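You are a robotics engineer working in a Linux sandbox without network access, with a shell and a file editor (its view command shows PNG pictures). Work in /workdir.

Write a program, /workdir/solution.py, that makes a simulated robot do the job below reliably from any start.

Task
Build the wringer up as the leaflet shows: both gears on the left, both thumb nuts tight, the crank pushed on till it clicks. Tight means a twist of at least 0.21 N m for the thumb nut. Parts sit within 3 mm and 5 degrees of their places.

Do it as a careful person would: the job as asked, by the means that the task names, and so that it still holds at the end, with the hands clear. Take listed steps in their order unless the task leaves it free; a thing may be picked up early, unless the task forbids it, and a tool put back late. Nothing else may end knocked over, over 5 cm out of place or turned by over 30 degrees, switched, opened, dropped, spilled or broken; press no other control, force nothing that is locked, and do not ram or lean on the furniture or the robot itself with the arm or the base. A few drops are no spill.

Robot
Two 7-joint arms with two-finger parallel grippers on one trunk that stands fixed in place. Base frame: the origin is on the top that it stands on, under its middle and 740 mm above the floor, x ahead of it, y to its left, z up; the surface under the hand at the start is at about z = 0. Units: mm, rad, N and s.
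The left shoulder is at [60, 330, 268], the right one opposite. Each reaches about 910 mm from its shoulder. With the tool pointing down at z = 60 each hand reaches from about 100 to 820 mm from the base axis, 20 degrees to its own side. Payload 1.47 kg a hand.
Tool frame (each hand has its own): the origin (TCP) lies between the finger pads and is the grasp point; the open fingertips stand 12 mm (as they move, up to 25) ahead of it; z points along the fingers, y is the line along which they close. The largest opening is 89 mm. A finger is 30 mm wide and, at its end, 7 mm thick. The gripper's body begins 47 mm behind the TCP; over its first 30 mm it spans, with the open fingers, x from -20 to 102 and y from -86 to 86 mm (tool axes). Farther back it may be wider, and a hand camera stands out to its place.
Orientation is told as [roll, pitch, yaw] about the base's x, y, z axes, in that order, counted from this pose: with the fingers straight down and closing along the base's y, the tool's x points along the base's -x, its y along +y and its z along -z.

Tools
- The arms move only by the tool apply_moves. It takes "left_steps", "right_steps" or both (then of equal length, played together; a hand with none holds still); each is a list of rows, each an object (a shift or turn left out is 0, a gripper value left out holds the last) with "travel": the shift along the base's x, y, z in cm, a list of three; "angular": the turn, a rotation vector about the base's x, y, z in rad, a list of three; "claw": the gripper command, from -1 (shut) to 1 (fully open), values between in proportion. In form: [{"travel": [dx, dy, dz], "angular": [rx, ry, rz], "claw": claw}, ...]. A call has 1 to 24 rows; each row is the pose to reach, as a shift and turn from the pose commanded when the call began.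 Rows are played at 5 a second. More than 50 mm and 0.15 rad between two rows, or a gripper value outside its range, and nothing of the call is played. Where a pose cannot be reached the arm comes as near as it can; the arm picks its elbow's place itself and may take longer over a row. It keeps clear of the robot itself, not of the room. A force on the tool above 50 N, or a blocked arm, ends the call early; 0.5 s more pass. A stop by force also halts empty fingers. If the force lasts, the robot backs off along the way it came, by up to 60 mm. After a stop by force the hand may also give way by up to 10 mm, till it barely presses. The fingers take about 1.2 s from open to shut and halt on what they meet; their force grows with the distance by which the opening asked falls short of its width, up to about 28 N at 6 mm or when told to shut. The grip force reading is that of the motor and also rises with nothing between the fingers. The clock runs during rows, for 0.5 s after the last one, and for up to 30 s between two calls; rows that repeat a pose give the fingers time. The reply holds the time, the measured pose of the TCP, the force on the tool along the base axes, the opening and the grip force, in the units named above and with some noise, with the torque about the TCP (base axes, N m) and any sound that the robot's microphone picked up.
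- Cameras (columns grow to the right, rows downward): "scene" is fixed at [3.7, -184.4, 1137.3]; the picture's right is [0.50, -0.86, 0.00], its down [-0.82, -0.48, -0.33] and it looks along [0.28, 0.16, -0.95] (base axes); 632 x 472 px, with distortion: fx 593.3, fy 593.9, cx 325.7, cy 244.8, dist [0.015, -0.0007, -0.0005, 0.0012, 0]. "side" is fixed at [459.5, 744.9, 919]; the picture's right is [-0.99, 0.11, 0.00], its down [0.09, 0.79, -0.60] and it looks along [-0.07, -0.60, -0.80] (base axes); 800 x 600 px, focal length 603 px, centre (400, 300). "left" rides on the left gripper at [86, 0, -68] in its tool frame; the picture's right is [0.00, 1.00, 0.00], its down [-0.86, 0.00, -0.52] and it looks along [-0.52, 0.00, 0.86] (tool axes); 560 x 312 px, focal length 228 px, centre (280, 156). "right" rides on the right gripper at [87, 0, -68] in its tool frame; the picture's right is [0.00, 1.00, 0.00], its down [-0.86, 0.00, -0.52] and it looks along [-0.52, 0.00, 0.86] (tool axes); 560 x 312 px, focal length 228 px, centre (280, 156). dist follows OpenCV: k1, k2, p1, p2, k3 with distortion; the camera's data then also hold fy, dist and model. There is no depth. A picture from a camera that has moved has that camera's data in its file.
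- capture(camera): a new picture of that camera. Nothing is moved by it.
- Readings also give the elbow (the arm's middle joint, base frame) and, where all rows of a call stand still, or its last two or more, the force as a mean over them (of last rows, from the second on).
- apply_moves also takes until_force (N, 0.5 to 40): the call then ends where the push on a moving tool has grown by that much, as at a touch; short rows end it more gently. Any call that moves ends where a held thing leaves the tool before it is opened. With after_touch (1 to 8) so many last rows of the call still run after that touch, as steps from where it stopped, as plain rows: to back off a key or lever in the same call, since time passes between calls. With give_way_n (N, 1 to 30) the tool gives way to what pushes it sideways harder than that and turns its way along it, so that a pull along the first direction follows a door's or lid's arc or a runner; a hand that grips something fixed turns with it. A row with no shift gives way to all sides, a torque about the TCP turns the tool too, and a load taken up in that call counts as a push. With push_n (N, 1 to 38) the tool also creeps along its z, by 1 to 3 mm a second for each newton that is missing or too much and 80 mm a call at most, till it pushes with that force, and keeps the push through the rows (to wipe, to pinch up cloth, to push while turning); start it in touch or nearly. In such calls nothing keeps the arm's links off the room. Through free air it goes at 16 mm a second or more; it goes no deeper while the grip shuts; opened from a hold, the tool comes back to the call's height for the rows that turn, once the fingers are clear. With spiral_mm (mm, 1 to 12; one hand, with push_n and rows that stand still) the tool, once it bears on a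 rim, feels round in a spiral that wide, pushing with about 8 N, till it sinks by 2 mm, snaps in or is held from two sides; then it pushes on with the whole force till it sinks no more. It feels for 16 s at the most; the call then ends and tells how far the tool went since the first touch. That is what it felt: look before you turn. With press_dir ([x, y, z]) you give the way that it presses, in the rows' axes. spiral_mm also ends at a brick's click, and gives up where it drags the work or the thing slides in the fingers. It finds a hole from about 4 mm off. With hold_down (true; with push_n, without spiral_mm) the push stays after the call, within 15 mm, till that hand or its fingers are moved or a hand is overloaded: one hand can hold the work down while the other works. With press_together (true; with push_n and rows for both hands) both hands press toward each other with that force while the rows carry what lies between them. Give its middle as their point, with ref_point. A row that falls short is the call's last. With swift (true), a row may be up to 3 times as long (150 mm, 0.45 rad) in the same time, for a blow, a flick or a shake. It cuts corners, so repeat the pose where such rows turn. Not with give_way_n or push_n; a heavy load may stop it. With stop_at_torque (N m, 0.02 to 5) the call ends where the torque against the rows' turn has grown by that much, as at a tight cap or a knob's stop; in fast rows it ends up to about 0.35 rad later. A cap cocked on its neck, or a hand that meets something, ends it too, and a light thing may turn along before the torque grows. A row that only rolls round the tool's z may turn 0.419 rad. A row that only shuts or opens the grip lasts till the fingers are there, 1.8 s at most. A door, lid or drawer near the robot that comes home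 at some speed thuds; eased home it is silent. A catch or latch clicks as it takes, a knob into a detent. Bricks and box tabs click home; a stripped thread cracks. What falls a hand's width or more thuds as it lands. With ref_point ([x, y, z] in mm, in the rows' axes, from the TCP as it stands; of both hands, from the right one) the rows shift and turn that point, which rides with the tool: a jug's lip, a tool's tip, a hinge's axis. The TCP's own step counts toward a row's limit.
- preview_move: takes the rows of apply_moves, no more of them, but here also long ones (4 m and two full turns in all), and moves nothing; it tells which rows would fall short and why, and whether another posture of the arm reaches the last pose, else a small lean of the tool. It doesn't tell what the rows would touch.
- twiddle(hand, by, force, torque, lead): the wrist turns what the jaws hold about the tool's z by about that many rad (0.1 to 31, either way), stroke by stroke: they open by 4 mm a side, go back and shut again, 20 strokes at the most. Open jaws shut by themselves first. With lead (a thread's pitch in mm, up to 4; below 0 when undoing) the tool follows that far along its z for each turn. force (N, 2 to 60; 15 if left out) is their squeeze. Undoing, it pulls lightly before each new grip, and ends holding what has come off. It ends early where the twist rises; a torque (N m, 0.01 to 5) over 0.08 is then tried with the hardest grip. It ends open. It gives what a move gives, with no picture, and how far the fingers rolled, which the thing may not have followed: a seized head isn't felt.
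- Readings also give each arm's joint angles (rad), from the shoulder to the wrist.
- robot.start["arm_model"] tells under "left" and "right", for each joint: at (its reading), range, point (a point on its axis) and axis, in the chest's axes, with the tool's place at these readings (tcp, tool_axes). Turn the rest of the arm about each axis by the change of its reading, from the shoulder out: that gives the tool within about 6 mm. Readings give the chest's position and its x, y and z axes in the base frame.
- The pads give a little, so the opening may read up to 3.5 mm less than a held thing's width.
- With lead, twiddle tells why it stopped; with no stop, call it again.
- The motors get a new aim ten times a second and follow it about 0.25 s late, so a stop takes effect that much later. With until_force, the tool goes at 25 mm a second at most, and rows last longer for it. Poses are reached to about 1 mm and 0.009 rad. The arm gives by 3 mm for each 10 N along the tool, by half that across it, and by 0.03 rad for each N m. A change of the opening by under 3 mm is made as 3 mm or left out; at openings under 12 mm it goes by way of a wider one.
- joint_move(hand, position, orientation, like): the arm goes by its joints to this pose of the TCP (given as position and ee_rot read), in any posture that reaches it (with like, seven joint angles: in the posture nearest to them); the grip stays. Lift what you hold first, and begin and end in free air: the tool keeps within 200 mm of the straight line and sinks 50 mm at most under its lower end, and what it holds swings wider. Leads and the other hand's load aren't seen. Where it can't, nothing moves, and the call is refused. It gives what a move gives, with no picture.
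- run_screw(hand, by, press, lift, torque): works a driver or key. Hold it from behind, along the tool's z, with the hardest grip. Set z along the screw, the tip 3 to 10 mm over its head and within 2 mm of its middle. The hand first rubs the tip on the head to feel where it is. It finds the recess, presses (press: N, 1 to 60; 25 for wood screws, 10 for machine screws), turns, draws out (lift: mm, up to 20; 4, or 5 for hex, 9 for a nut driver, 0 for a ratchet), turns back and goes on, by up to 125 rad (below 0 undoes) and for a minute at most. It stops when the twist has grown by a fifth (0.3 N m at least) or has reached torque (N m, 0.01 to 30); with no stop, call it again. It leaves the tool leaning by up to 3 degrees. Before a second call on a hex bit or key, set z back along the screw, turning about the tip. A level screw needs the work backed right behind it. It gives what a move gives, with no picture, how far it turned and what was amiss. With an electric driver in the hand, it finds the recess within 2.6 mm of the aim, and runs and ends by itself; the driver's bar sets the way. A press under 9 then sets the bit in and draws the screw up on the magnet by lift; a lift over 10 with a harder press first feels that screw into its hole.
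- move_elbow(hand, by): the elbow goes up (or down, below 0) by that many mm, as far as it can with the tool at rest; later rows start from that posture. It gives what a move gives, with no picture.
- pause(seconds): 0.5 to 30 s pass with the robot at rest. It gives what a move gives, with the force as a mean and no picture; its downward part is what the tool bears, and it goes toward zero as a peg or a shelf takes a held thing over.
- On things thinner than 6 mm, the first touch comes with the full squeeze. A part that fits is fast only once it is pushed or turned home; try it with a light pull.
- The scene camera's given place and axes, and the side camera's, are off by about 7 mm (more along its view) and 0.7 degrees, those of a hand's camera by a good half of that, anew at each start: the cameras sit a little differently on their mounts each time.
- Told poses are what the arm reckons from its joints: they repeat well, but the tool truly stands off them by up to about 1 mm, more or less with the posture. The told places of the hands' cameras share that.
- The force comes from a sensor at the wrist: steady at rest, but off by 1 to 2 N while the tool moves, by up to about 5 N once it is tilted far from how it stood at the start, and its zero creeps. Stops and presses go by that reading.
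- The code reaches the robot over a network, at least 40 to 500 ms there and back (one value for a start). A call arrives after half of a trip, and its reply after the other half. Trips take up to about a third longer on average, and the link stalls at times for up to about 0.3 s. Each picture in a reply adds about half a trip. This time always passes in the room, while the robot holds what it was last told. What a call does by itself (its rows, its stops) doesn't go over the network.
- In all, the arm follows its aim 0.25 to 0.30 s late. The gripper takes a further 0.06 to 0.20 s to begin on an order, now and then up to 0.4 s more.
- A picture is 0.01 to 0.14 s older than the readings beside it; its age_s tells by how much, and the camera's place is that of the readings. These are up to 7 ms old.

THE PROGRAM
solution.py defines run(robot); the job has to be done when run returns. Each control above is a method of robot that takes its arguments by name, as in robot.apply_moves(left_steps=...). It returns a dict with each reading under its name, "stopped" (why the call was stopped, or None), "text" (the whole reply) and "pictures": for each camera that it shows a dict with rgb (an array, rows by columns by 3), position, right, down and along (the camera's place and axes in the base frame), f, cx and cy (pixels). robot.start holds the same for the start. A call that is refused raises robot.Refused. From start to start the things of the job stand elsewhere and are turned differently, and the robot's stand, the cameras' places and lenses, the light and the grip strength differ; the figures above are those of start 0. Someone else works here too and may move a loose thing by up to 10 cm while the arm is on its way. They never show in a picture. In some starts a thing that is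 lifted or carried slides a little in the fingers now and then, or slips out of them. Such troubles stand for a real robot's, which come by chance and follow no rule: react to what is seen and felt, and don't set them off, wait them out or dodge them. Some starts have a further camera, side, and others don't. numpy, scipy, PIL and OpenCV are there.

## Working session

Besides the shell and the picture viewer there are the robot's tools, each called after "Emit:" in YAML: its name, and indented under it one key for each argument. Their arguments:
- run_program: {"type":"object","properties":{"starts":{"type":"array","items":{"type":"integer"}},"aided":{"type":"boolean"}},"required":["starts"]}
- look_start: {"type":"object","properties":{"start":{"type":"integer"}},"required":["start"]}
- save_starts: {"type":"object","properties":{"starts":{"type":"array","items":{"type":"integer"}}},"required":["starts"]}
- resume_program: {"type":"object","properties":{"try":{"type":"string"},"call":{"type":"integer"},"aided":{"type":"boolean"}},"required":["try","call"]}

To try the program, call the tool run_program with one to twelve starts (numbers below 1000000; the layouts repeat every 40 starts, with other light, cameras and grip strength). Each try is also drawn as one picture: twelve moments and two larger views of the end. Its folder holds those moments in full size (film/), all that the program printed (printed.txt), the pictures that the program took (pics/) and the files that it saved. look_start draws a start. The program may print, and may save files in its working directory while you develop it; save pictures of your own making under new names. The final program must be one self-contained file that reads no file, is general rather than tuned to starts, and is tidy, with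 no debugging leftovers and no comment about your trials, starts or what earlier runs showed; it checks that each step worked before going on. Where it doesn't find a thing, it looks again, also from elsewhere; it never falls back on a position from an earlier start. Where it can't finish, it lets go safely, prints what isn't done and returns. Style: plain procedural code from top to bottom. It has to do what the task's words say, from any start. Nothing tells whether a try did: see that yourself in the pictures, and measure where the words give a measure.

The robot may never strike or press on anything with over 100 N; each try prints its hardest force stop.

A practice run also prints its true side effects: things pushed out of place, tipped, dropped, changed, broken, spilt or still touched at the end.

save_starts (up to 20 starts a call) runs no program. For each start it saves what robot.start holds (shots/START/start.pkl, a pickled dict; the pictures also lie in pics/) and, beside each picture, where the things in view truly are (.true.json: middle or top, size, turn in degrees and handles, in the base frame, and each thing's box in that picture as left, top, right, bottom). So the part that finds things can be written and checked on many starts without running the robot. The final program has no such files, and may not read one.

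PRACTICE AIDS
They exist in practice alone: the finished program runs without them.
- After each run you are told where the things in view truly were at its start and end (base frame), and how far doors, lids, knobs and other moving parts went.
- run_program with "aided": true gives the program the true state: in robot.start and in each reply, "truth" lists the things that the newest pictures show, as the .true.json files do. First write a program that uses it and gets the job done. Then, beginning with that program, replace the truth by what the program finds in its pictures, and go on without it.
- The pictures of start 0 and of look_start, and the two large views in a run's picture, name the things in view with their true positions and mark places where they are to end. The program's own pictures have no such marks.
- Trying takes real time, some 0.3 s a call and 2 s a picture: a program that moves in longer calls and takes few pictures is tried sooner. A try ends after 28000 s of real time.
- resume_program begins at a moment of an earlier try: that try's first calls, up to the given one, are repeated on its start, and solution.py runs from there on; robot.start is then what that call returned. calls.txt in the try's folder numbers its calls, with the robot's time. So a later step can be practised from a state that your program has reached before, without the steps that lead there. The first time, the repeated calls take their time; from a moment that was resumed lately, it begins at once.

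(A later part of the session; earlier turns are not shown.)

```bash
cd /workdir && cat src/45_map.py
```

```text
# ---------------------------------------------------------------- the map of the table

RAISED = range(12, 180, 13)


def new_part(kind, place=None):
    return Record(kind=kind, shape=kind.shape, pose=place, hand=None, sure=False, fitted=False, support=0)


def is_large(kind):
    return np.max(kind.shape.high - kind.shape.low) > 60


def heading_of(matrix):
    return np.degrees(np.arctan2(-matrix[0, 1], matrix[1, 1]))


def tall_things(without=None):
    return [thing for thing in obstacles(without) if carry(thing.pose, corners(thing.shape))[:, 2].max() > 27]


def map_cells(height):
    xs, ys = np.arange(0, 800, MAP_CELL), world.frame.pose[1, 3] + np.arange(-WORK_SPAN, WORK_SPAN, MAP_CELL)
    return np.stack(np.broadcast_arrays(xs[:, None], ys, float(height)), 2)


def overhead(views, height, level=0, tint=None):
    """The mean of the views as seen from straight above, sharp at a height over a level.

    It leaves out the known things, and all that is not seen against the table.
    """
    points, total, weights, count = map_cells(level + height), 0, 1e-9, 0
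    for view in views:
        pixels, depth = project(view, points)
        behind = (on_level(view, pixels.reshape(-1, 2), 0).reshape(points.shape) - points[0, 0]) / MAP_CELL
        weight = warp(open_ground(view, obstacles(), level, tint), pixels) * warp(world.table, behind[..., 1::-1])
        weight = (weight * (depth > 50) * (300 / np.maximum(depth, 100)) ** 2)[..., None]
        total = total + weight * warp(develop(*view.exposure).rgb, pixels)
        weights, count = weights + weight, count + (weight[..., 0] > 0.01)
    return Record(known=count > bool(level), likeness={}, glare=0,
                  hsv=cv2.cvtColor(np.float32(total / weights), cv2.COLOR_RGB2HSV))


def map_top(views):
    """Notes which cells of the map lie on the table."""
    world.table = np.ones(map_cells(0).shape[:2], bool)
    plan, brush = overhead(views, 0), np.ones((5, 5), np.uint8)
    grey = cv2.erode(np.uint8(plan.known & (plan.hsv[..., 1] < 0.3)), brush)
    outline = max(cv2.findContours(grey, cv2.RETR_EXTERNAL, cv2.CHAIN_APPROX_SIMPLE)[0], key=cv2.contourArea)
    top = np.int32(cv2.boxPoints(cv2.minAreaRect(outline)).round())
    world.table = cv2.erode(cv2.fillConvexPoly(0 * grey, top, 1), brush) > 0


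def map_hazards():
    """Notes over which cells a dropped part may fall off the table, or end where the fingers can't get at it."""
    cells = map_cells(0)
    over_pan = (np.abs(carry(invert(world.frame.pose), cells))[..., :2] < (70, 95)).all(2)
    at_leaflet = distance(LEAFLET_STAND, carry(invert(world.leaflet.pose), cells.reshape(-1, 3))) < 25
    hazards = ~world.table | over_pan | at_leaflet.reshape(over_pan.shape) | (from_columns(cells) < 100)
    world.hazards = cv2.GaussianBlur(np.float32(hazards), (0, 0), 25 / MAP_CELL)


def patch_scores(views, kind, level):
    """For each cell of the map, how much it looks like the middle of a patch of a kind's colour and size."""
    lie = rested(kind, kind.rests[0], 0 if level else kind.rack)
    points = carry(lie, hulls(kind.shape)[kind.shape.tint == kind.tint])
    extent, large = np.ptp(points, axis=(0, 1))[:2], is_large(kind)
    plan = overhead(views, points[..., 2].mean() if large else 10, level, kind.tint)
    bright = brightness(plan, kind.tint)
    if kind.tint in (WHITE, CREAM):
        bright = np.clip(bright - np.median(bright[plan.known]), -0.2, 1)
    bright, extent = np.float32(bright * plan.known), extent if large else np.minimum(extent, 20)
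    scores = []
    for angle in range(0, 180, 6 if large else 180):
        core, whole = (cv2.fillConvexPoly(np.zeros((121, 121), np.float32), np.int32(
            cv2.boxPoints(((60, 60), extent / MAP_CELL + rim, angle)).round()), 1) for rim in (0, 9))
        scores.append(cv2.filter2D(bright, -1, core / core.sum() - 0.7 * (whole - core) / (whole - core).sum()))
    bearers = [world.frame] + world.racks + [part for part in world.parts if part.sure]
    borne = not level or room(map_cells(level), 0.45 * extent.max() + 18, bearers) < 0
    return np.max(scores, 0) * borne


def leads(views, kind, levels):
    """Places on these levels where a part of a kind may lie, the likeliest first."""
    scores, cells, places = np.array([patch_scores(views, kind, level) for level in levels]), map_cells(0), []
    while len(places) < 12 and scores.max() > 0.08:
        index, *cell = np.unravel_index(scores.argmax(), scores.shape)
        places.append(cells[tuple(cell)] + levels[index] * Z)
        scores[:, np.linalg.norm(cells - cells[tuple(cell)], axis=2) < (40 if is_large(kind) else 26)] = 0
    return places


def showing(views, thing, most=4):
    """The nearest views in which a good part of the thing is in sight."""
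    points = carry(thing.pose, balls(thing.shape)[:, :3])
    shares = [in_sight(view, points, tall_things(thing)).mean() for view in views]
    ranges = [apart(view.camera, thing.pose) / max(share, 0.01) for view, share in zip(views, shares)]
    return [views[index] for index in np.argsort(ranges)[:most] if shares[index] > 0.3]


def examine(views, part, reaches=(5, 3, 2), spread=None):
    """Fits a part to the views that show it; without a spread in its own axes, it keeps its height and tilt."""
    views, part.support = showing(views, part), 0
    if views:
        pivot = pose(middle(part), part.pose[:3, :3])
        if spread is None:
            pivot = pose(middle(part)) @ turn(Z, heading_of(part.pose))
            spread = leeway((6, 6, 2), (0.7, 2, 4)) if part.kind is BOARD else leeway((6, 6, 0.4), (0.5, 0.5, 10))
        result = fit(views, part, spread, reaches, pivot, others=tall_things(part), view_spread=(0.6, 0.08))
        part.pose, part.support = result.pose, result.support
        part.pose = shift(z=max(-lowest(part), 0)) @ part.pose


def guesses(views, place, kinds):
    """Parts of these kinds, lying in any way near a place, fitted to the views; the best first."""
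    sightings, level = [], place[2]
    for view, kind in itertools.product(views, kinds):
        free, slide = open_ground(view, obstacles(), level, kind.tint), 38 if is_large(kind) else 22
        centre = pose(kind.shape.centre[kind.shape.tint == kind.tint].mean(0))
        for down, height in itertools.product(kind.rests, {level or kind.rack, level}):
            angles = np.arange(0, max(kind.turns, 1) if down @ Z < -0.99 else 360, 10)
            score, found = detect(view, kind, free, place, rested(kind, down, height), angles, slide)
            sightings.append((score, new_part(kind, found)))
            if kind.turns == 360:
                about = pose((found @ centre)[:3, 3])
                sightings.append((score, new_part(kind, about @ HALF_TURNS[1] @ invert(about) @ found)))
    parts = [part for _, part in sorted(sightings, key=lambda sighting: -sighting[0])[:6 * len(views)]]
    for part in parts:
        examine(views, part)
    return sorted(parts, key=lambda part: -part.support - 0.04 * part.pose[2, 2])


def from_things(part, things):
    """The gap between a part and the nearest of these things."""
    rows = balls(part.shape)
    return min((distance(thing.shape, carry(invert(thing.pose) @ part.pose, rows[:, :3])) - rows[:, 3]).min()
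               for thing in things)


def propped(views, part, tries):
    """The part at any height and tilt, as where it leans on something, that suits the views best."""
    size = part.shape.high - part.shape.low
    spread = np.concatenate([np.full(3, 8), np.minimum(22 / np.sqrt(size @ size - size ** 2), 0.4)])
    if part.kind.twins is ROLLS:
        spread[4] = 1e-3
    for share in np.linspace(1, 0.3, tries):
        about = pose(middle(part), part.pose[:3, :3])
        stray = nudge(about, share * spread * world.dice.normal(size=6)) @ invert(about)
        trial = new_part(part.kind, stray @ part.pose)
        examine(views, trial, (8, 5, 3, 2), spread)
        if (trial.support > part.support and from_things(trial, tall_things()) > -3
                and (from_things(trial, obstacles() + world.racks) < 4 or trial.support > part.support + 0.25)):
            part = trial
    return part


def identify(views, place, kinds, fallen):
    """The part that suits the views best near a place; a fallen one need not lie flat."""
    parts = guesses(views, place, kinds)
    if not fallen or len(views) < 2 or parts[0].support > 0.88:
        return parts[0]
    best = propped(views, max((propped(views, part, 10) for part in parts[:4]), key=lambda part: part.support), 30)
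    return best if best.support > max(parts[0].support + 0.06, 0.72) else parts[0]


def unfitted(kind):
    return [part for part in world.parts if part.kind is kind and not part.fitted]


def missing(kinds):
    return [part for part in world.parts if part.kind in kinds and not part.sure]


def claim(found):
    """Enters a sighting in the map, with the rack that it lies on."""
    for part in missing([found.kind])[:1]:
        first_sight = part.pose is None
        part.pose, part.support, part.sure = found.pose, found.support, True
        if part.kind.turns == 180 and part.pose[1, 1] < 0:
            part.pose = part.pose @ HALF_TURNS[1]
        level = pose(part.pose[:3, 3]) @ turn(Z, heading_of(part.pose))
        if first_sight and part.kind.rack and carry(part.pose, corners(part.shape))[:, 2].min() > 7:
            world.racks.append(Record(shape=CRADLE if part.kind in (DRIVEN, TOP) else RACK, pose=level))


def look_closely(place, kinds):
    """Looks at a place, from up to three sides, till it is clear what lies there; gives the views."""
    views, fallen = [], any(part.pose is not None for part in missing(kinds))
    for enough in (np.inf if fallen else 0.86, 0.74, 0.62):
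        more = view_from(plan_look(place + 10 * Z, 280 if is_large(kinds[0]) else 200, 25, views))
        if not more:
            break
        views += more
        found = identify(views, place, kinds, fallen)
        if any(np.linalg.norm(middle(found) - middle(part)) < 14 for part in world.parts if part.sure):
            break
        if found.support > enough:
            claim(found)
        if not 0.25 + 0.1 * len(views) - 0.15 * fallen < found.support <= enough:
            break
    return views


def follow_leads(views, levels=(0,)):
    fresh = []
    for kinds in FAMILIES:
        if views and missing(kinds):
            for place in leads(views, kinds[0], levels)[:len(missing(kinds)) + 2]:
                if missing(kinds) and room(place[None] + 12 * Z, 0, [part for part in world.parts if part.sure]) > 4:
                    fresh += look_closely(place, kinds)
    return fresh


def survey(centre, scatter):
    """Views of the whole table from high above."""
    views = []
    for hand in HANDS:
        side = np.sign(world.arms[hand].shoulder[1])
        for x, y in ((190, 560), (470, 500), (470, 170), (200, 130)):
            target = np.array([x, centre + side * y, 0]) + world.dice.uniform(-1, 1, 3) * [scatter, scatter, 0]
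            views += view_from(sorted(aims(hand, target, ((450, 85), (520, 70))), key=effort))
        park(hand)
    return views


def calibrate(views):
    """Looks at the frame from very different sides, to learn how the cameras sit on the hands."""
    for hand in HANDS:
        plans = aims(hand, middle(world.frame), ((290, 55), (300, 85), (380, 45), (480, 35)))
        chosen = sorted(plans, key=effort)[:1]
        while len(chosen) < min(5, len(plans)):
            chosen.append(max(plans, key=lambda plan: min(
                np.linalg.norm(difference(plan.path[0], other.path[0])[1]) for other in chosen) - 0.5 * plan.cost))
        views += [view for plan in chosen for view in view_from([plan])]
        park(hand)
    result = fit(views, world.frame, leeway((5, 5, 0.6), (0.05, 0.05, 2)), (6, 4, 3, 2, 2), others=[world.leaflet],
                 view_spread=(0.5, 0.08), mount_spread=((3, 3, 6), 0.4))
    world.frame.pose, world.mounts = result.pose, result.mounts
    for view in views:
        view.camera = view.told @ world.mounts[view.hand]


def map_table():
    """Finds the frame, the leaflet and the parts. What lies beyond them is kept clear of, unseen."""
    world.unknown = [Record(shape=solid([box(220, 1200, -1500, 1500, 0, 270, DARK)]), pose=np.eye(4))]
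    for hand in HANDS:
        park(hand)
    views = []
    for scatter in (0, 80, 120):
        views += survey(0, scatter)
        frame = search_upright(views, FRAME, np.arange(150, 650, 10), np.arange(-600, 600, 10))
        x, y = frame.pose[:2, 3]
        leaflet = search_upright(views, LEAFLET, x + np.arange(100, 500, 10), y + np.arange(-300, 300, 10))
        if min(frame.support, leaflet.support) > 0.4:
            break
    else:
        raise Setback("the frame and its leaflet were not found")
    world.frame = Record(shape=FRAME.shape, pose=frame.pose)
    world.leaflet = Record(shape=LEAFLET_STAND, pose=leaflet.pose)
    world.unknown = [Record(shape=solid([box(220, 1200, side * WORK_SPAN, side * 2000, 0, 270, DARK)]), pose=shift(y=y))
                     for side in BOTH]
    world.fixtures += [world.frame, world.leaflet]
    calibrate(views)
    map_top(views)
    map_hazards()
    world.unknown = [zone for zone, rim in zip(world.unknown, (-8, 8)) if world.table[:, rim].any()]
    world.parts = [new_part(kind) for kind in KINDS for _ in range(kind.count)]
    follow_leads(follow_leads(views))


def look_around(thing, sides):
    views = []
    for _ in range(sides):
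        views += view_from(plan_look(middle(thing) * [1, 1, 0] + 30 * Z, 360, 110, views))
    return views


def find_again(part):
    """Looks for a part where it was last known to be, and then all over the table and on the frame."""
    for sides, scatter in ((1, 0), (3, 0), (3, 40), (4, 80), (4, 120))[0 if part.pose is not None else 2:]:
        views = survey(np.clip(world.frame.pose[1, 3], -200, 200), scatter) if scatter else []
        views += look_around(world.frame if scatter else part, sides)
        for levels in ((0,), RAISED)[:sides]:
            follow_leads(views, levels)
            if part.sure:
                return
    raise Loss(f"the {part.kind.name} was not found")
```

```bash
cd /workdir && cat src/50_hold.py
```

```text
# ---------------------------------------------------------------- taking and putting down

# The tool's lean in degrees, how far the fingertips' lower corner then stands behind what they pinch, and a price.
LEANS = ((0, 15.5, 0), (20, 8.6, 0), (35, 3.4, 0), (50, -1.7, 0), (65, -6.9, 0),
         (12, 22, 1.5), (27, 15, 1.5), (42, 6, 1.5), (52, 3, 1.5), (62, 0.5, 1.5))


def chance_leans(count=50):
    """Rows like those of LEANS, drawn from all that still have the pads over what they pinch."""
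    leans = world.dice.uniform(1, 68, count)
    farthest_back = np.minimum(31 * np.cos(np.radians(leans)) - 4, 7.5 / np.tan(np.radians(leans)))
    return np.column_stack([leans, world.dice.uniform(4 - leans / 6, farthest_back), np.zeros(count)])


def ways_down(tool):
    """The paths by which the tool may come to a grasp: aslant, from high above, or along its fingers."""
    up, back = unit(Z - tool[2, 1] * tool[:3, 1]), -tool[:3, 2]
    in_frame = (np.abs(carry(invert(world.frame.pose), tool[:3, 3])) < FRAME.shape.high)[:2].all()
    slanted = [(up + back) / (up + back)[2] * height + 15 * up for height in (70, 25, 0)]
    plumb = [(height + 15) * Z for height in (*np.arange(max(230 - tool[2, 3], 70), 30, -45), 25, 0)]
    endwise = [back * length + 2 * Z for length in ((90, 65, 40, 15) if in_frame else (130, 100, 70, 40, 15))]
    return [[pose(offset) @ tool for offset in (*way, 0 * Z)] for way in (slanted, plumb, endwise)[int(in_frame):]]


def path_to(plan, tool):
    """The path of a plan, moved so that it ends at this pose."""
    return [pose(stop[:3, 3] - plan.path[-1][:3, 3]) @ tool for stop in plan.path]


def leaning(plan):
    return 0.04 * np.degrees(np.arccos(min(-plan.path[-1][2, 2], 1)))


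def reaches(hand, hold, part, lies):
    """The plans that bring the open hand round a part, for each of the poses in which it might lie."""
    things, plans = obstacles(part) + world.racks + world.unknown, []
    for lie in lies:
        for spare, gap, price in ((16, 5, 0), (11, 1.5, 1), (8, 0, 3), (6, -1.5, 8)):
            rows, tool = hand_balls(hold.width + spare), lie @ hold.pose
            paths = ways_down(tool) if hand_fits([tool], rows, things, gap) else []
            paths.sort(key=lambda path: -min(column_gap(path, rows).min(), COLUMN_GAP))
            path = next((path for path in paths if hand_fits(path, rows, things, gap)), None)
            plan = path and posture(hand, path, rows, things, gap)
            if plan:
                plan.cost += price + leaning(plan) / 2 + (path is not paths[0])
                plans.append(Record(**vars(plan), hold=hold, opening=hold.width + spare, lie=lie))
                break
    return plans


def fittings(hand, hold, step):
    """The plans that bring a part, so held, to its place in the wringer."""
    things, plans = obstacles(*unfitted(step.kind)) + world.unknown, []
    for twin in step.kind.twins:
        path = [tool_at(step, twin, invert(hold.pose), stop) for stop in step.stops]
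        plan = posture(hand, path, hand_balls(hold.width + 7), things, 0, spare=1.2 if step.kind is NUT else 0)
        if plan:
            plans.append(Record(**vars(plan) | {"cost": plan.cost + leaning(plan)}, twin=twin))
    return plans


def tool_at(step, twin, grip, stop):
    """Where the tool is when the part in it is so many mm short of its release."""
    return world.frame.pose @ pose(step.way * stop) @ step.release @ twin @ invert(grip)


def best_pair(firsts, seconds):
    """The cost of the two plans that go best together, and those plans; or None."""
    pairs = [(first.cost + second.cost + 0.25 * np.abs(first.track[0] - second.track[0]).max(), first, second)
             for first in firsts for second in seconds]
    return min(pairs, key=lambda pair: pair[0], default=None)


def plan_transfer(part, lie, offers):
    """The best way to take a part that lies so and to fit it with the same grip, or None."""
    if lie[:3, :3] @ part.kind.ready @ -Z < 0.96:
        return None
    lies = [lie @ twin for twin in part.kind.twins]
    pairs = [best_pair(reaches(hand, hold, part, lies), plans) for hand, hold, plans in offers]
    return min(filter(None, pairs), key=lambda pair: pair[0], default=None)


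def is_handy(pair, offers):
    """Whether such a way is not much more awkward than the fitting itself has to be."""
    return pair is not None and pair[0] < min(plan.cost for *_, plans in offers for plan in plans) + 7


def go_in(plan):
    """Moves to the start of a plan whose path leads in among things, and notes the way out."""
    go(plan)
    world.way_out[plan.hand] = plan.path


def come_out(hand):
    """Leaves by the way that the hand came in."""
    path, world.way_out[hand] = world.way_out[hand], None
    if path:
        way = unit(path[0][:3, 3] - path[-1][:3, 3])
        left = (path[0][:3, 3] - tool_of(hand)[:3, 3]) @ way
        if left > 30:
            glide(hand, pose(18 * unit(path[-2][:3, 3] - path[-1][:3, 3])) @ world.commanded[hand], 8, guard=25)
        if left > 3:
            glide(hand, pose(way * ((path[0][:3, 3] - tool_of(hand)[:3, 3]) @ way)) @ world.commanded[hand], 14)


def lies_still(hand, part, reaches, least, within):
    """Fits a part to a new picture; tells whether it is within so many mm of its old place, or else hidden."""
    views, expected = showing(snap(hand), part), part.pose
    examine(views, part, reaches)
    if views and (part.support < least or apart(part.pose, expected) > within):
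        part.pose = expected
        return False
    return True


def come_down(part, plan):
    """Brings the open fingers round a part, looking twice on the way; gives the tool pose that was aimed at."""
    hand, mapped = plan.hand, part.pose
    if lies_still(hand, part, (8, 5, 3, 2), 0.45, 8):
        plan.lie, seen = part.pose @ invert(mapped) @ plan.lie, part.pose
        path = path_to(plan, plan.lie @ plan.hold.pose)
        if glide(hand, path[-3], 10, guard=7) and lies_still(hand, part, (4, 3, 2), 0.3, 4):
            part.pose = seen
            if all(glide(hand, stop, 10, guard=7) for stop in path[-2:]):
                return path[-1]
            if apart(tool_of(hand), path[-1]) < 3:
                glide(hand, shift(z=0.7) @ tool_of(hand))
                return path[-1]
    world.misses.append(plan)
    if "out of reach" in world.reading["text"]:
        raise Setback(f"the {hand} hand does not reach the {part.kind.name}")
    part.sure = False
    raise Setback(f"the {part.kind.name} does not lie as it was seen")


def shut_on(part, hand, width):
    """Shuts a hand on a part of this width; tells whether it is held."""
    set_opening(hand, 0)
    if not width - 4.5 < opening_of(hand) < width + 3:
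        return False
    world.load[hand], part.hand, part.width = part, hand, opening_of(hand)
    return True


def pick_up(part, plan):
    hand = plan.hand
    set_opening(hand, plan.opening)
    go_in(plan)
    tool = come_down(part, plan)
    if not shut_on(part, hand, plan.hold.width):
        part.sure = False
        world.misses.append(plan)
        set_opening(hand, plan.opening)
        raise Setback(f"the {part.kind.name} was not caught")
    part.taken = part.grip = shift(z=(tool - tool_of(hand))[:3, 3] @ tool[:3, 2]) @ invert(plan.hold.pose)
    part.home = plan
    come_out(hand)


def put_down(part, plan):
    hand = part.hand
    go_in(plan)
    path = path_to(plan, plan.lie @ invert(part.grip))
    if glide(hand, path[-2], 10, guard=6):
        glide(hand, shift(z=-3) @ path[-1], 3, guard=3)
    if not world.reading["stopped"] and apart(tool_of(hand), path[-1]) > 6:
        world.misses.append(plan)
        raise Setback(f"the {hand} hand does not reach down with the {part.kind.name}")
    let_go(part, sure=False)
    set_opening(hand, plan.opening)
    come_out(hand)
    look_closely(middle(part) * [1, 1, 0], [part.kind])


def loose_holds(kind, lie, resting, leans=LEANS):
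    """Ways to take a part that lies so, only to put it down resting so.

    Where the fingertips come down on the table first, a small part is let go that little way above it.
    """
    lying = Record(shape=kind.shape, pose=lie)
    ground = 0 if is_large(kind) else max(lowest(lying), 0)
    for (lean, behind, price), way, twin, (centre, closing, width) in itertools.product(
            leans, BOTH, kind.twins[:6] if kind.turns == 0 else [np.eye(4)], kind.pinches):
        centre, closing = carry(lie @ twin, np.array(centre)), (lie @ twin)[:3, :3] @ closing
        if abs(closing[2]) < (0.6 if is_large(kind) else 0.3) and (lean or way > 0):
            level, angle = unit(closing * [1, 1, 0]), np.radians(lean)
            back = np.cross(level, Z) * way
            along = -np.cos(angle) * Z - np.sin(angle) * back
            corner = centre * [1, 1, 0] + back * behind + Z * max(centre[2] - 10, ground + 2)
            tips = corner - 15.5 * (np.cos(angle) * back - np.sin(angle) * Z)
            for side in BOTH if kind.turns or (tips - centre) @ along > -1 else ():
                tool = grasp(tips, side * level, along, width).pose
                lifts = [lift for lift in ((0,) if is_large(kind) else (0, 3, 5, 7, 9, 11))
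                         if hand_fits([shift(z=lift) @ resting @ invert(lie) @ tool], hand_balls(width + 8), [], 0)]
                if lifts and hand_fits([tool], hand_balls(width + 11), [lying], -0.5):
                    yield Record(pose=invert(lie) @ tool, width=width, lift=lifts[0],
                                 price=price + lifts[0] / 2 + np.linalg.norm(centre - middle(lying)) / 40)


def free_lies(part, resting):
    """Poses on the open table, near the part and the frame, for a part that rests so."""
    inner = cv2.erode(np.uint8(world.table), np.ones((41, 41), np.uint8), borderValue=0) > 0
    spots = map_cells(0)[::14, ::14][inner[::14, ::14]]
    things, rows = obstacles(part) + world.racks + world.unknown, balls(part.shape)
    spots = spots[(room(spots + 30 * Z, 0, things, 45) > 0) & (spots[:, 0] > 150) & (from_columns(spots) > 190)]
    order = np.linalg.norm(spots - middle(part), axis=1) + np.linalg.norm(spots - middle(world.frame), axis=1)
    for spot, angle in itertools.product(spots[np.argsort(order)[:40]], range(0, 360, 45)):
        lie = pose(spot) @ turn(Z, angle) @ resting
        if room(carry(shift(z=0.6) @ lie, rows[:, :3]), rows[:, 3], things, 25).min() > 0:
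            yield lie


def takes(part, holds, lie):
    """Plans to take a part that lies so, by these holds and either hand."""
    return (plan for hold in holds for hand in HANDS for plan in reaches(hand, hold, part, [lie]))


def plan_put(part, resting, serves, leans=LEANS):
    """The plans to take a part by the easiest hold and to put it down, resting so, where that serves; or None."""
    ends = [part.pose] + [part.pose @ shift(z=part.shape.high[2]) @ turn(X, 180)] * (part.kind.turns == 0)
    picks = sorted((pick for lie in ends for pick in takes(part, loose_holds(part.kind, lie, resting, leans), lie)),
                   key=lambda pick: pick.cost + pick.hold.price)[:12]
    lies, useless = list(free_lies(part, resting)) if picks else [], set()
    for pick, index in itertools.product(picks, range(len(lies))):
        puts = [] if index in useless else reaches(pick.hand, pick.hold, part, [shift(z=pick.hold.lift) @ lies[index]])
        if puts and puts[0].cost < pick.cost + 8:
            if serves(lies[index]):
                return pick, puts[0]
            useless.add(index)
    return None


def plan_relay(part, offers):
    """The plans to put a part down ready for fitting, or else so that it can be turned so next; or None."""
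    kind, lying, ready = part.kind, -part.pose[2, :3], rested(part.kind, part.kind.ready)
    upright = lying @ kind.ready > 0.8
    resting = rested(kind, lying) if upright else ready
    plans = plan_put(part, resting,
                     lambda lie: is_handy(plan_transfer(part, lie @ invert(resting) @ ready, offers), offers))
    for down in sorted(kind.rests, key=lambda down: -down @ lying):
        onward = [] if plans or down @ kind.ready > 0.8 else list(loose_holds(kind, rested(kind, down), ready))
        if onward:
            plans = plan_put(part, rested(kind, down),
                             lambda lie: len(list(takes(part, onward, lie))) > len(onward) / 3)
    return plans


def plan_rescue(part):
    """The plans to take a part out of a tight spot in any way at all and to put it in the open; or None."""
    for leans in (LEANS, chance_leans(), chance_leans()):
        plans = plan_put(part, rested(part.kind, -part.pose[2, :3]), lambda lie: apart(lie, part.pose) > 80, leans)
        if plans:
            return plans
        if part.kind.turns == 0:
            part.pose = part.pose @ turn(Z, world.dice.uniform(0, 30))
    return None


def relay(part, plans):
    """Takes a part and puts it down again by a pair of plans; tells whether there were any."""
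    if plans:
        pick_up(part, plans[0])
        put_down(part, plans[1])
    return plans is not None


def presses(part):
    """Ways to set the shut fingertips, or their lowest edge, just over the top of a part."""
    points = carry(part.pose, hulls(part.shape).reshape(-1, 3))
    top = pose(points[points[:, 2] > points[:, 2].max() - 1.5].mean(0) + 4 * Z)
    for lean, roll, heading in itertools.product((0, 25, 45, 58, 70, 80), (0, 90, 270, 180), range(0, 360, 20)):
        tips = top @ turn(Z, heading) @ turn(Y, lean) @ pose(rotation=FINGERS_DOWN) @ turn(Z, roll)
        tool = tips @ shift(*np.sign(tips[2, :2].round(3)) * (15.5, 7.5), -fingertip(0))
        if lean or not roll:
            yield Record(pose=invert(part.pose) @ tool, width=0)


def slides(part):
    """The poses to which a part can slide along the ground, those with most room to take it first."""
    things, ends = obstacles(part) + world.racks + world.unknown, []
    holds = list(loose_holds(part.kind, part.pose, rested(part.kind, -part.pose[2, :3])))
    touching = min(from_things(part, things), 0) - 1
    for heading, length in itertools.product(range(0, 360, 30), (20, 40, 70)):
        lies = [pose(turn(Z, heading)[:3, 0] * far) @ part.pose for far in range(10, length + 1, 10)]
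        if all(from_things(new_part(part.kind, lie), things) > touching for lie in lies):
            hands = [([lies[-1] @ hold.pose], hand_balls(hold.width + 14)) for hold in holds]
            free = sum(column_gap(*hand)[0] > 5 and hand_fits(*hand, things, 1) for hand in hands)
            ends.append((length / 40 - free, lies[-1]))
    return [lie for _, lie in sorted(ends, key=lambda end: end[0])]


def drag(part):
    """Draws a part that can't be taken into more room, under the shut fingertips; tells whether it could."""
    plans = sorted(itertools.islice(takes(part, presses(part), part.pose), 14), key=lambda plan: plan.cost)
    for lie, plan in itertools.product(slides(part)[:8] if plans else [], plans):
        if reaches(plan.hand, plan.hold, part, [lie]):
            hand, travel = plan.hand, (lie - part.pose)[:3, 3]
            set_opening(hand, 0)
            go_in(plan)
            glide(hand, shift(z=-24) @ come_down(part, plan), 2, guard=4)
            glide(hand, shift(z=-1.5) @ world.commanded[hand])
            glide(hand, pose(travel) @ world.commanded[hand], 4, guard=18)
            glide(hand, shift(z=5) @ tool_of(hand))
            part.pose, part.sure = lie, False
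            come_out(hand)
            return True
    return False
```

```bash
cd /workdir && cat src/60_fit.py src/70_run.py; cat dev.py rp.py t_x.py ed.py
```

```text
# ---------------------------------------------------------------- fitting parts to the wringer

GRIP_LEEWAY = leeway((3, 0.5, 3), (0.7, 5, 0.7))
WATCHES = [*itertools.product((165, 220, 300, 420), (12, 30, 50)), (240, 72), (300, 72), (420, 72)]
END_PLAY = 2.5
PITCH = 1.25
SLIPS = [shift(), shift(z=5), shift(x=5), shift(x=-5), turn(Y, 9), turn(Y, -9)]
SEARCH = [(0, 0), (0, 0), (1.5, 0), (-1.5, 0), (0.7, 1.3), (-0.7, -1.3), (-0.7, 1.3), (0.7, -1.3), (3.2, 0), (-3.2, 0)]


def near_frame(without):
    return [part for part in world.parts if part.fitted and part is not without] + [world.leaflet]


def fit_to_frame(views, part, guess, spread, reaches, pivot=None):
    """Fits a part from a guess on, with the frame as the measure of where the cameras are."""
    guessed = Record(shape=part.shape, pose=guess, hand=part.hand)
    return fit(views, guessed, spread, reaches, pivot, [world.frame], near_frame(part), (0.7, 0.1), (0.3, 0.03))


def measure_grip(part, hands):
    """Measures how the part sits in the fingers, as seen against the frame.

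    Between the pads it can only have slid and turned; of a stubby part, the pictures tell little about the turn.
    """
    views, tool, slid = snap(*hands), tool_of(part.hand), part.grip @ invert(part.taken)
    stubby = np.max(part.shape.high - part.shape.low) < 40
    turned = turn(Y, np.degrees(np.arctan2(slid[0, 2], slid[2, 2])) * (0.5 if stubby else 1))
    loose = GRIP_LEEWAY * np.repeat([1, 0.2 if stubby else 1], 3)

    def attempt(slip, spread, reaches):
        guess = tool @ slip @ shift(slid[0, 3], 0, slid[2, 3]) @ turned @ part.taken
        return fit_to_frame(views, part, guess, spread, reaches, tool)

    best = attempt(shift(), loose * [0.3, 1, 0.3, 1, 0.3, 1], (3, 3, 2))
    for slip in SLIPS[:1 if best.support > 0.8 else 4 if stubby else 6]:
        slipped = attempt(slip, loose, (7, 4, 3, 2))
        if slipped.support > max(best.support + 0.05, 0.45):
            best = slipped
    part.pose, part.grip, part.support = best.pose, invert(tool) @ best.pose, best.support


def information(view, part, pivot):
    edges = visible_edges(view, part, [world.frame, *near_frame(part)])
    rows = twist_rows(edges, pivot)
    return rows.T * (edges.weight * edges.contour * np.where(edges.tint == STEEL, 0.3, 1)) @ rows


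def post_watcher(part, plan):
    """Brings the other hand's camera to where it adds most to what the holding hand's camera sees."""
    hand = part.hand
    company = claimed(hand, np.vstack([plan.track, joints_of(hand)]), hand_balls(part.width + 20, part))
    levers = np.array([np.hstack([np.eye(3), np.cross(corner, np.eye(3))])
                       for corner in carry(part.grip, corners(part.shape))])
    held = {stop: Record(shape=part.shape, pose=plan.path[stop] @ part.grip) for stop in (0, 2)}
    plans = aims(OTHER[hand], middle(held[2]), WATCHES, company)
    costs = 0.1 * np.array([effort(watch) for watch in plans])
    for stop, weight in ((0, 0.15), (2, 0.5)):
        tool, holding = plan.path[stop], (hand, plan.track[stop])
        known = np.diag(GRIP_LEEWAY ** -2) + 0.3 * information(outlook(hand, holding), held[stop], tool)
        for index, watch in enumerate(plans):
            view = outlook(watch.hand, holding, (watch.hand, watch.track[0]))
            doubt = np.linalg.inv(known + information(view, held[stop], tool))
            costs[index] += weight * np.log(np.einsum("nij,jk,nik->", levers, doubt, levers))
    return go_to_any([plans[index] for index in np.argsort(costs)]) + [hand]


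def line_up(part, step, twin, hands, stop, within):
    """Measures and corrects till the part stands in line at a stop, within so many mm."""
    for _ in range(3):
        measure_grip(part, hands)
        if part.support < 0.25 and is_large(part.kind):
            raise Setback(f"the {step.name} is not seen in the fingers")
        if not hand_fits([tool_at(step, twin, part.grip, 0)], hand_balls(part.width), obstacles(), -4):
            raise Setback(f"the {step.name} has slid too far in the fingers")
        target = tool_at(step, twin, part.grip, stop)
        glide(part.hand, target, 4, guard=8)
        if farthest(part.shape, target @ part.grip, part.pose) < within:
            return


def draw_back(part, step, twin, stop):
    """Takes a held part straight back to a stop."""
    way = world.frame.pose[:3, :3] @ step.way
    left = (tool_at(step, twin, part.grip, stop) - tool_of(part.hand))[:3, 3] @ way
    glide(part.hand, pose(way * left) @ world.commanded[part.hand], 8, guard=25)


def approach(part, step, twin, hands):
    """Takes a held part from clear of the frame to just before its entry."""
    for _ in range(3):
        line_up(part, step, twin, hands, step.stops[0], 8)
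        if glide(part.hand, tool_at(step, twin, part.grip, step.stops[2]), 10, guard=8):
            return
        draw_back(part, step, twin, step.stops[0])
    raise Setback(f"the {step.name} touched before its entry")


def insert(part, step, twin, hands):
    """Takes a held part from before its entry to its release, under a force guard."""
    hand, axes = part.hand, world.frame.pose[:3, :3]
    way = axes @ step.way
    for along, across in SEARCH:
        line_up(part, step, twin, hands, step.stops[2], 2.5)
        offset = tool_of(hand)[:3, :2] @ [along, across]
        offset = pose(offset - offset @ way * way)
        if along or across:
            glide(hand, offset @ tool_at(step, twin, part.grip, step.stops[2]), 4, guard=8)
        glide(hand, offset @ tool_at(step, twin, part.grip, -0.3 * step.push), 5, guard=step.push or 8)
        if (tool_of(hand) - tool_at(step, twin, part.grip, 0))[:3, 3] @ way < step.short:
            if step.aside:
                glide(hand, pose(axes @ X * step.aside) @ world.commanded[hand], 1)
            return
        draw_back(part, step, twin, step.stops[2])
    raise Setback(f"the {step.name} did not go in")


def clicked():
    return "snap" in world.sounds or "click" in world.sounds


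def shove(hand, travel, guard):
    """Pushes against a thing, and then eases off where the hand stands."""
    target = pose(travel) @ world.commanded[hand]
    glide(hand, target, 1.5, guard=guard)
    if not world.reading["stopped"]:
        world.commanded[hand] = target
        glide(hand, tool_of(hand))
    world.commanded[hand] = tool_of(hand)


def press_hub(part, way, guard):
    """Lets go of the crank, presses on its hub with the shut fingertips and takes hold of it again."""
    hand, width, held = part.hand, part.width, world.commanded[part.hand]
    let_go(part, sure=True)
    set_opening(hand, width + 12)
    glide(hand, pose(40 * way) @ held, 10, guard=10)
    set_opening(hand, 0)
    edge = min(carry(held, np.array([(15.5, 0, fingertip(0)), (-15.5, 0, fingertip(0))])), key=lambda end: end @ way)
    touching = pose(carry(part.pose, -23 * Y) - edge) @ held
    glide(hand, pose(8 * way) @ touching, 6, guard=10)
    shove(hand, -32 * way, guard)
    glide(hand, pose(40 * way) @ held, 10)
    set_opening(hand, width + 12)
    glide(hand, held, 6, guard=8)
    if not shut_on(part, hand, width):
        part.sure = False
        raise Setback("the crank came off again")


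def push_on(part, step, hands):
    """Pushes the crank on till it clicks."""
    way = world.frame.pose[:3, :3] @ step.way
    shove(part.hand, -24 * way, 30)
    for guard in (38, None, None):
        if not clicked():
            measure_grip(part, hands)
            press_hub(part, way, guard)
    if not clicked():
        raise Setback("the crank did not click")


def crank_offset(part, seat, hands):
    """How far the crank is seen to stand inward of its seat, and by how many degrees it has swung."""
    views, spread = snap(*hands), leeway((0.7, 3, 0.7), (0.5, 6, 0.5))
    results = [fit_to_frame(views, part, seat @ turn(Y, swing), spread, (7, 4, 3, 2), seat)
               for swing in range(-42, 43, 14)]
    travel, spin = difference(np.eye(4), invert(seat) @ max(results, key=lambda result: result.support).pose)
    return np.clip(travel[1], -END_PLAY, END_PLAY), np.degrees(spin[1])


def hang_crank(part, step, hand, hands):
    """Turns the crank to and fro, which sets the pressure blocks upright, till it hangs straight amid its play."""
    seat = world.frame.pose @ step.seat
    held, inward, swing = invert(seat) @ world.commanded[hand], END_PLAY, 0
    for _ in range(4):
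        glide(hand, seat @ held, 6, guard=8)
        set_opening(hand, 0)
        held = shift(y=-inward) @ held
        for angle in (-26, -swing):
            glide(hand, seat @ turn(Y, angle) @ held, 1, guard=20)
        set_opening(hand, part.width + 12)
        glide(hand, seat @ shift(y=-70) @ held, 10, guard=15)
        inward, swing = crank_offset(part, seat, hands)
        if abs(inward) < 1.3 and abs(swing) < 2:
            return


def centre_on_nut(hand, step, height):
    """Sets the open jaws squarely round a nut that stands so high over its seat."""
    if opening_of(hand) < 38:
        set_opening(hand, 42)
    tool = world.commanded[hand]
    upright = pose(tool[:3, 3], squared_up([tool[:3, 0] * [1, 1, 0], tool[:3, 1] * [1, 1, 0], -Z]))
    off = (world.frame.pose @ step.seat @ shift(z=height) @ NUT.grasps[0].pose - tool)[:3, 3]
    glide(hand, pose(off - np.clip(off, -0.6, 0.6)) @ upright, 4, guard=8)


def tighten(hand, step):
    """Runs a nut down its stud; tells whether it took the torque. One that binds early is backed off first."""
    turned, misses = 0, 0
    for torque in (0.3, 0.3, 0.3, 0.3, 0.3, 0.26, 0.26, 0.23):
        centre_on_nut(hand, step, max(9 - turned * PITCH / (2 * np.pi), 2))
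        reply = act("twiddle", hand=hand, by=20.0, lead=PITCH, torque=torque)
        turned, stopped = turned + reply["fingers rolled"], reply["stopped"] or ""
        if "twist" in stopped and turned > 20:
            return True
        if "twist" in stopped:
            act("twiddle", hand=hand, by=-3.0, lead=-PITCH)
        misses += "nothing" in stopped
        if misses > 1 or turned > 100:
            break
    return False


def inspect(part, step, hands):
    """Raises a setback if a part that was let go is seen off its seat, or is missed there and found elsewhere."""
    views, seat = snap(*hands), world.frame.pose @ step.seat
    for looks_left in (2, 1, 0):
        results = [fit_to_frame(views, part, pose(step.way * lift) @ seat, leeway(2, 3), (4, 3, 2))
                   for lift in (0, 5, 10)]
        best = max(results, key=lambda result: result.support + 0.08 * (result is results[0]))
        part.pose, part.support = seat, best.support
        if best.support > 0.4 and farthest(part.shape, best.pose, seat) < (9 if part.kind is CRANK else 4.5):
            return
        if looks_left:
            views += view_from(plan_look(middle(part), 240, 5, views))
    seated = middle(part)
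    part.fitted, part.sure = False, best.support > 0.55
    if part.sure:
        part.pose = best.pose
    else:
        with contextlib.suppress(Setback):
            find_again(part)
    if part.sure and (best.support > 0.55 or np.linalg.norm(middle(part) - seated) > 4):
        raise Setback(f"the {step.name} is not in its place")
    part.pose, part.fitted, part.sure = seat, True, True


def fetch(step):
    """Takes up a part for a step, so that it can be fitted; gives it and the plan for fitting it."""
    spares = unfitted(step.kind)
    offers = [(hand, hold, plans) for hand in HANDS for hold in step.kind.grasps
              if (plans := fittings(hand, hold, step))]
    for relays_left in (3, 2, 1, 0) if offers else ():
        for part in spares:
            if not part.sure:
                find_again(part)
        choices = [(*pair, part) for part in spares if (pair := plan_transfer(part, part.pose, offers))]
        best = min(choices, key=lambda choice: choice[0], default=None)
        if relays_left and not is_handy(best, offers):
            if any(relay(part, plan_relay(part, offers)) for part in spares):
                continue
            if best is None and any(relay(part, plan_rescue(part)) or drag(part) for part in spares):
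                continue
        if best is None:
            break
        _, pick, plan, part = best
        pick_up(part, pick)
        return part, plan
    places = [middle(part) for part in spares if part.sure]
    for part in world.parts:
        if part.sure and not part.fitted and any(np.linalg.norm(middle(part) - place) < 150 for place in places):
            part.sure = False
    raise Setback(f"no way was found to bring the {step.name} to its place")


def do_step(step):
    part, plan = fetch(step)
    hand, width = part.hand, part.width
    go_in(plan)
    hands = post_watcher(part, plan)
    approach(part, step, plan.twin, hands)
    world.sounds = ""
    insert(part, step, plan.twin, hands)
    if step.kind is CRANK:
        push_on(part, step, hands)
    let_go(part, sure=True)
    part.fitted = True
    if step.kind is CRANK:
        hang_crank(part, step, hand, hands)
    tight = step.kind is not NUT or tighten(hand, step)
    set_opening(hand, width + 8)
    come_out(hand)
    inspect(part, step, hands)
    if not tight:
        print(f"The {step.name} did not take its torque.")


# ---------------------------------------------------------------- the job

def free_hands():
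    """Draws the hands back and puts what they hold where it was taken from."""
    for hand in HANDS * 2:
        with contextlib.suppress(Setback):
            come_out(hand)
            if world.load[hand]:
                put_down(world.load[hand], world.load[hand].home)


def complete(step):
    patience = 16
    while patience > 0:
        try:
            return do_step(step)
        except Setback as trouble:
            print(f"{step.name}: {trouble}")
            patience -= 8 if isinstance(trouble, Loss) else 1
            free_hands()
            if any(world.load.values()):
                break
    raise Setback(f"the {step.name} could not be fitted")


def retire(hand):
    """Sets down what a hand still holds, below where it is, and parks the arm."""
    with contextlib.suppress(Setback):
        part = world.load[hand]
        if part:
            above = world.commanded[hand]
            glide(hand, shift(z=-above[2, 3]) @ above, 10, guard=4)
            let_go(part, sure=False)
            set_opening(hand, part.width + 10)
            glide(hand, above, 10, guard=15)
    with contextlib.suppress(Setback):
        park(hand)


def run(robot):
    wake_up(robot)
    steps = list(STEPS)
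    try:
        map_table()
        while steps:
            complete(steps[0])
            steps.pop(0)
    except Setback as trouble:
        print(f"Giving up: {trouble}. Not done: {', '.join(step.name for step in steps)}.")
    for hand in HANDS:
        retire(hand)


# ======== development only
import pickle, time, traceback, base64, zlib, io, sys
RESUME = None
_log = open('log.txt', 'w'); _shots = []; _n = [0]
np.set_printoptions(suppress=True, precision=1, linewidth=200)
def say(*a):
    _log.write(f"[{_n[0]} {world.reading['time']:.0f}] " + ' '.join(str(x) for x in a) + '\n'); _log.flush()
def rv(m): return np.r_[m[:3, 3], np.degrees(Rotation.from_matrix(m[:3, :3]).as_rotvec())]
class Spy:
    def __init__(s, r): s.r, s.start, s.Refused = r, r.start, r.Refused
    def __getattr__(s, name):
        def call(**k):
            try: r = getattr(s.r, name)(**k)
            except s.r.Refused as e:
                say('REFUSED', name, k.get('hand'), str(e)[:300])
                if name == 'joint_move':
                    h = k['hand']; g = pose(k['position'], Rotation.from_euler('xyz', k['orientation']).as_matrix() @ FINGERS_DOWN); tr, sp = difference(tool_of(h), g)
                    say('   from', joints_of(h).round(2).tolist(), 'to', np.round(k['like'], 2).tolist(), 'other', joints_of(OTHER[h]).round(2).tolist(), rv(g))
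                    try: say('   preview', s.r.preview_move(**{h + '_steps': [{'travel': (tr / 10).tolist(), 'angular': sp.tolist()}]})['text'][:600].replace('\n', ' / ')); _n[0] += 1
                    except s.r.Refused as e2: say('   preview refused', str(e2)[:200])
                raise
            _n[0] += 1
            if name == 'capture':
                h = k['camera']; _shots.append((_n[0], h, {**r['pictures'][h], 'rgb': cv2.imencode('.png', r['pictures'][h]['rgb'])[1]}, {a: b for a, b in world.reading.items() if a not in ('pictures', 'text')}, r.get('truth')))
            else:
                extra = [l for l in r['text'].split('\n') if not l.startswith(('time:', 'left_', 'right_', 'chest', 'left joints allow', 'right joints allow', 'head pan', 'hardest press', 'stops so far'))]
                if r['stopped'] or extra:
                    h = k.get('hand') or ('left' if 'left_steps' in k else 'right')
                    say('  ', name, h, r[h + '_position'], r[h + '_ft_force'], r[h + '_gripper_width'], '|', ' / '.join(extra)[:400] or r['stopped'])
            return r
        return call
class _P(pickle.Pickler):
    def persistent_id(s, o):
        for i, k in enumerate(KINDS + [FRAME]):
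            if o is k: return ('k', i)
            if o is k.shape: return ('s', i)
class _U(pickle.Unpickler):
    def persistent_load(s, p): k = (KINDS + [FRAME])[p[1]]; return k if p[0] == 'k' else k.shape
def _state():
    f = io.BytesIO(); _P(f).dump({k: v for k, v in vars(world).items() if k not in ('robot', 'reading')}); return zlib.compress(f.getvalue())
def _restore(b): vars(world).update(_U(io.BytesIO(zlib.decompress(b))).load())
_marks = []
def _err(p):
    c = [t for s in _shots[-2:] if s[0] >= _n[0] - 1 for t in s[4] or [] if t['name'].startswith(p.kind.name)]
    if not c: return ''
    m = middle(p); t = min(c, key=lambda t: np.linalg.norm(t['centre'] - m))
    return f"ERR {m - t['centre']} yaw {t['yaw']} tilt {t.get('tilt')}"
def _wrap(name, after, before=None):
    f = globals()[name]
    def g(*a, **k):
        t = time.process_time(); m = before(*a, **k) if before else None
        if name in ('measure_grip', 'inspect', 'pick_up', 'look_closely', 'find_again'): _marks.append((name, _n[0], _state()))
        r = f(*a, **k); x = after(r, m, *a, **k)
        if x is not None: say(name, x, f'cpu {time.process_time() - t:.1f}')
        return r
    globals()[name] = g
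def _step_start(step):
    say('=====', step.name); open(f'ck_{STEPS.index(step):02d}_{_n[0]}.bin', 'wb').write(_state())
_wrap('do_step', lambda r, m, s: 'ok', _step_start)
_wrap('identify', lambda r, m, v, p, k, f: f'{len(v)} views at {p}: {r.kind.name} {r.support:.2f} {middle(r)} up {r.pose[2, :3]}')
_wrap('calibrate', lambda r, m, v: f"{rv(world.frame.pose)} {rv(world.mounts['left'])} {rv(world.mounts['right'])}")
_wrap('pick_up', lambda r, m, p, plan: f'{p.kind.name} {plan.hand} sup {p.support:.2f} moved {(p.pose - m)[:3, 3]} width {p.width} cost {plan.cost:.1f} lean {np.degrees(np.arccos(-plan.path[0][2, 2])):.0f}', lambda p, plan: p.pose)
_wrap('put_down', lambda r, m, p, plan: f'{p.kind.name} at {plan.path[-1][:3, 3]}')
_wrap('measure_grip', lambda r, m, p, h: f'{len(h)} sup {p.support:.2f} change {rv(invert(m) @ p.grip)} at {rv(invert(world.frame.pose) @ p.pose)} {_err(p)}', lambda p, h: p.grip)
_wrap('post_watcher', lambda r, m, p, plan: f'{r} cam {(outlook(r[0]).camera[:3, 3] - middle(p)).round()}')
_fits = []
_wrap('fit_to_frame', lambda r, *a, **k: _fits.append(r))
_wrap('inspect', lambda r, m, p, s, h: f'{rv(invert(p.pose) @ next((x.pose for x in _fits[::-1] if x.support == p.support), p.pose))} sup {p.support:.2f} {_err(p)}')
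_wrap('insert', lambda r, m, p, s, *a: f'at {rv(invert(world.frame.pose) @ tool_of(p.hand) @ p.grip)} F {world.reading[p.hand + "_ft_force"]}')
_wrap('plan_relay', lambda r, m, *a: r is not None)
_wrap('drag', lambda r, m, p: f'{r} {p.kind.name} from {m} to {middle(p)}', lambda p: middle(p))
_wrap('plan_rescue', lambda r, m, *a: r is not None)
_wrap('route', lambda r, m, *a: 'none' if len(r) == 0 else None)
_wrap('examine', lambda r, m, v, p, *a: f'{p.support:.2f} {(p.pose - m)[:3, 3]}' if a and a[0] == (4, 3, 2) else None, lambda v, p, *a: p.pose)
_wrap('find_again', lambda r, m, p: p.kind.name)
_print = print
def print(*a): say('PRINT', *a); _print(*a)
_run = run
def run(robot):
    global wake_up, map_table
    t = time.time(); world.reading = robot.start
    if RESUME:
        def wake_up(r):
            _restore(base64.b64decode(RESUME[2])); world.robot = r; _n[0] = RESUME[1]; del STEPS[:RESUME[0]]
            world.reading = r.pause(seconds=0.5); world.commanded = {h: tool_of(h) for h in HANDS}
            for p in world.parts: p.shape = p.kind.shape
            map_hazards()
            if not hasattr(world, 'trail'): world.trail = dict.fromkeys(HANDS, [])
            for a in world.arms.values(): a.limits[:, 4] = -WRIST_ROLL, WRIST_ROLL
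            world.parking = {h: plan_parking(h) for h in HANDS}
        def map_table(): pass
    try: _run(Spy(robot))
    except BaseException: say(traceback.format_exc()); _print(traceback.format_exc()[-600:])
    say('END real', round(time.time() - t), 'cpu', round(time.process_time()))
    pickle.dump((_shots, _marks), open('shots.pkl', 'wb'))
_wrap('tighten', lambda r, m, h, s: r)
_wrap('centre_on_nut', lambda r, m, h, s, z: f'{z:.1f} moved {(tool_of(h) - m)[:3, 3]}', lambda h, s, z: tool_of(h))
def _tilts(tag):
    snap(*HANDS)
    th = {(t['name'], tuple(t['centre'])): t for s in _shots[-2:] for t in s[4] or []}
    f = np.round(world.frame.pose[:3, 3], -1)
    say('TILTS', tag, [(n.split()[-2 if 'roller' in n or 'crank' in n else -1][:6], (np.array(c) - f).astype(int).tolist(), t.get('tilt')) for (n, c), t in sorted(th.items()) if n.startswith(('pressure', 'driven', 'top roller', 'crank'))])
_wrap('crank_offset', lambda r, m, *a: np.round(r, 1))
def _final():
    for k in range(2):
        target = carry(world.frame.pose, np.array([0, (110, -110)[k], 148.]))
        h = HANDS[k]; plans = [p for reach in (150, 190) for dip in (5, 15, 30) for roll in (0, 180) for hd in (0, 15, -15) if (p := aim(h, camera_pose(target, reach, (-90, 90)[k] + hd, dip, roll)))]
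        view_from(plans); _tilts('end ' + h); park(h)
_retire = retire
def retire(hand):
    _retire(hand)
    if hand == 'right' and world.parts and all(p.fitted and p.sure for p in world.parts): _final()
# offline replay of a dev run
from lib import *
import zlib,io,__main__
class _U(pickle.Unpickler):
    def persistent_load(s, p): k = (KINDS + [FRAME])[p[1]]; return k if p[0] == 'k' else k.shape
def rv(m): return np.r_[m[:3, 3], np.degrees(Rotation.from_matrix(m[:3, :3]).as_rotvec())]
def restore(b): world.trail=dict.fromkeys(HANDS,[]); vars(world).update(_U(io.BytesIO(zlib.decompress(b))).load())
def load(run):
    shots,marks=pickle.load(open(f'/workdir/runs/{run}/shots.pkl','rb'))
    return shots,marks
def pic(sh): return {**sh[2],'rgb':cv2.imdecode(sh[2]['rgb'],1)}
def view_of(sh):
    world.reading=sh[3]; v=make_view(sh[1],pic(sh)); v.rgb=pic(sh)['rgb']; v.truth=sh[4]; v.n=sh[0]; return v
def at(shots,marks,name,n):
    "restore the last mark of that name at or before call n; give the first group of views after it"
    m=[m for m in marks if m[0]==name and m[1]<=n][-1]; restore(m[2])
    g=[s for s in shots if s[0]>m[1]]; vs=[g[0]]+[s for s in g[1:2] if s[0]==g[0][0]+1]
    return [view_of(s) for s in vs]
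def overlay(v,things,k=3,others=(),box=None,dots=True):
    im=cv2.resize(v.rgb[...,::-1],None,fx=k,fy=k,interpolation=cv2.INTER_CUBIC); allp=[]
    for i,t in enumerate(things):
        e=visible_edges(v,t,[o for o in (*things,*others) if o is not t])
        if i==0: allp=e.pixels
        if dots:
          for p,c in zip(e.pixels,e.contour):
            cv2.circle(im,tuple(np.round((p+.5)*k*4-2).astype(int)),4,[(255,0,255) if c else (255,255,0),(0,255,255)][min(i,1)],-1,shift=2)
    if box and len(allp):
        c=(allp.min(0)+allp.max(0))/2*k; x0=int(np.clip(c[0]-box[0]/2,0,im.shape[1]-box[0])); y0=int(np.clip(c[1]-box[1]/2,0,im.shape[0]-box[1])); im=im[y0:y0+box[1],x0:x0+box[0]]
    elif box: im=cv2.resize(im,box)
    return im
def mosaic(ims,cols,name='v/a.png',k=1):
    ims=[cv2.resize(i,None,fx=k,fy=k,interpolation=cv2.INTER_AREA if k<1 else cv2.INTER_CUBIC) if k!=1 else i for i in ims]
    while len(ims)%cols: ims.append(0*ims[0])
    cv2.imwrite(name,np.vstack([np.hstack(ims[i:i+cols]) for i in range(0,len(ims),cols)]))
def held(): return next(p for p in world.load.values() if p)
def tr(v,name): return [(t['centre'],t['yaw'],t.get('tilt')) for t in v.truth or [] if t['name']==name]
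from rp import *
shots,marks=load('031_start164')
ims=[]
for n in (842,907):
    m=[m for m in marks if m[0]=='find_again' and m[1]<=n][-1]; restore(m[2])
    vs=[view_of(s) for s in shots if s[0]>m[1]][1:4 if n<900 else 3]
    ps=guesses(vs,np.array([427.5,-110,0]),[CRANK])
    print([(round(p.support,2),round(np.degrees(np.arctan2(p.pose[1,2],p.pose[0,2]))),p.pose[2,:3].round().tolist()) for p in ps[:8]])
    ims+=[overlay(v,[ps[0]],4,[world.frame],(500,450)) for v in vs]
mosaic(ims,3)
def sub(p,*pairs):
    p=p if '.' in p else next(__import__('glob').iglob(f'/workdir/src/{p}*.py')); s=open(p).read()
    for a,b in zip(pairs[::2],pairs[1::2]):
        assert s.count(a)==1,(p,s.count(a),a[:70]); s=s.replace(a,b)
    open(p,'w').write(s)
def cut(p,start,end,new):
    "replace from the text start up to (not including) the text end"
    p=p if '.' in p else next(__import__('glob').iglob(f'/workdir/src/{p}*.py')); s=open(p).read()
    assert s.count(start)==1,(p,s.count(start),start); i=s.index(start); j=len(s) if end is None else s.index(end,i+1)
    open(p,'w').write(s[:i]+new+s[j:])
```

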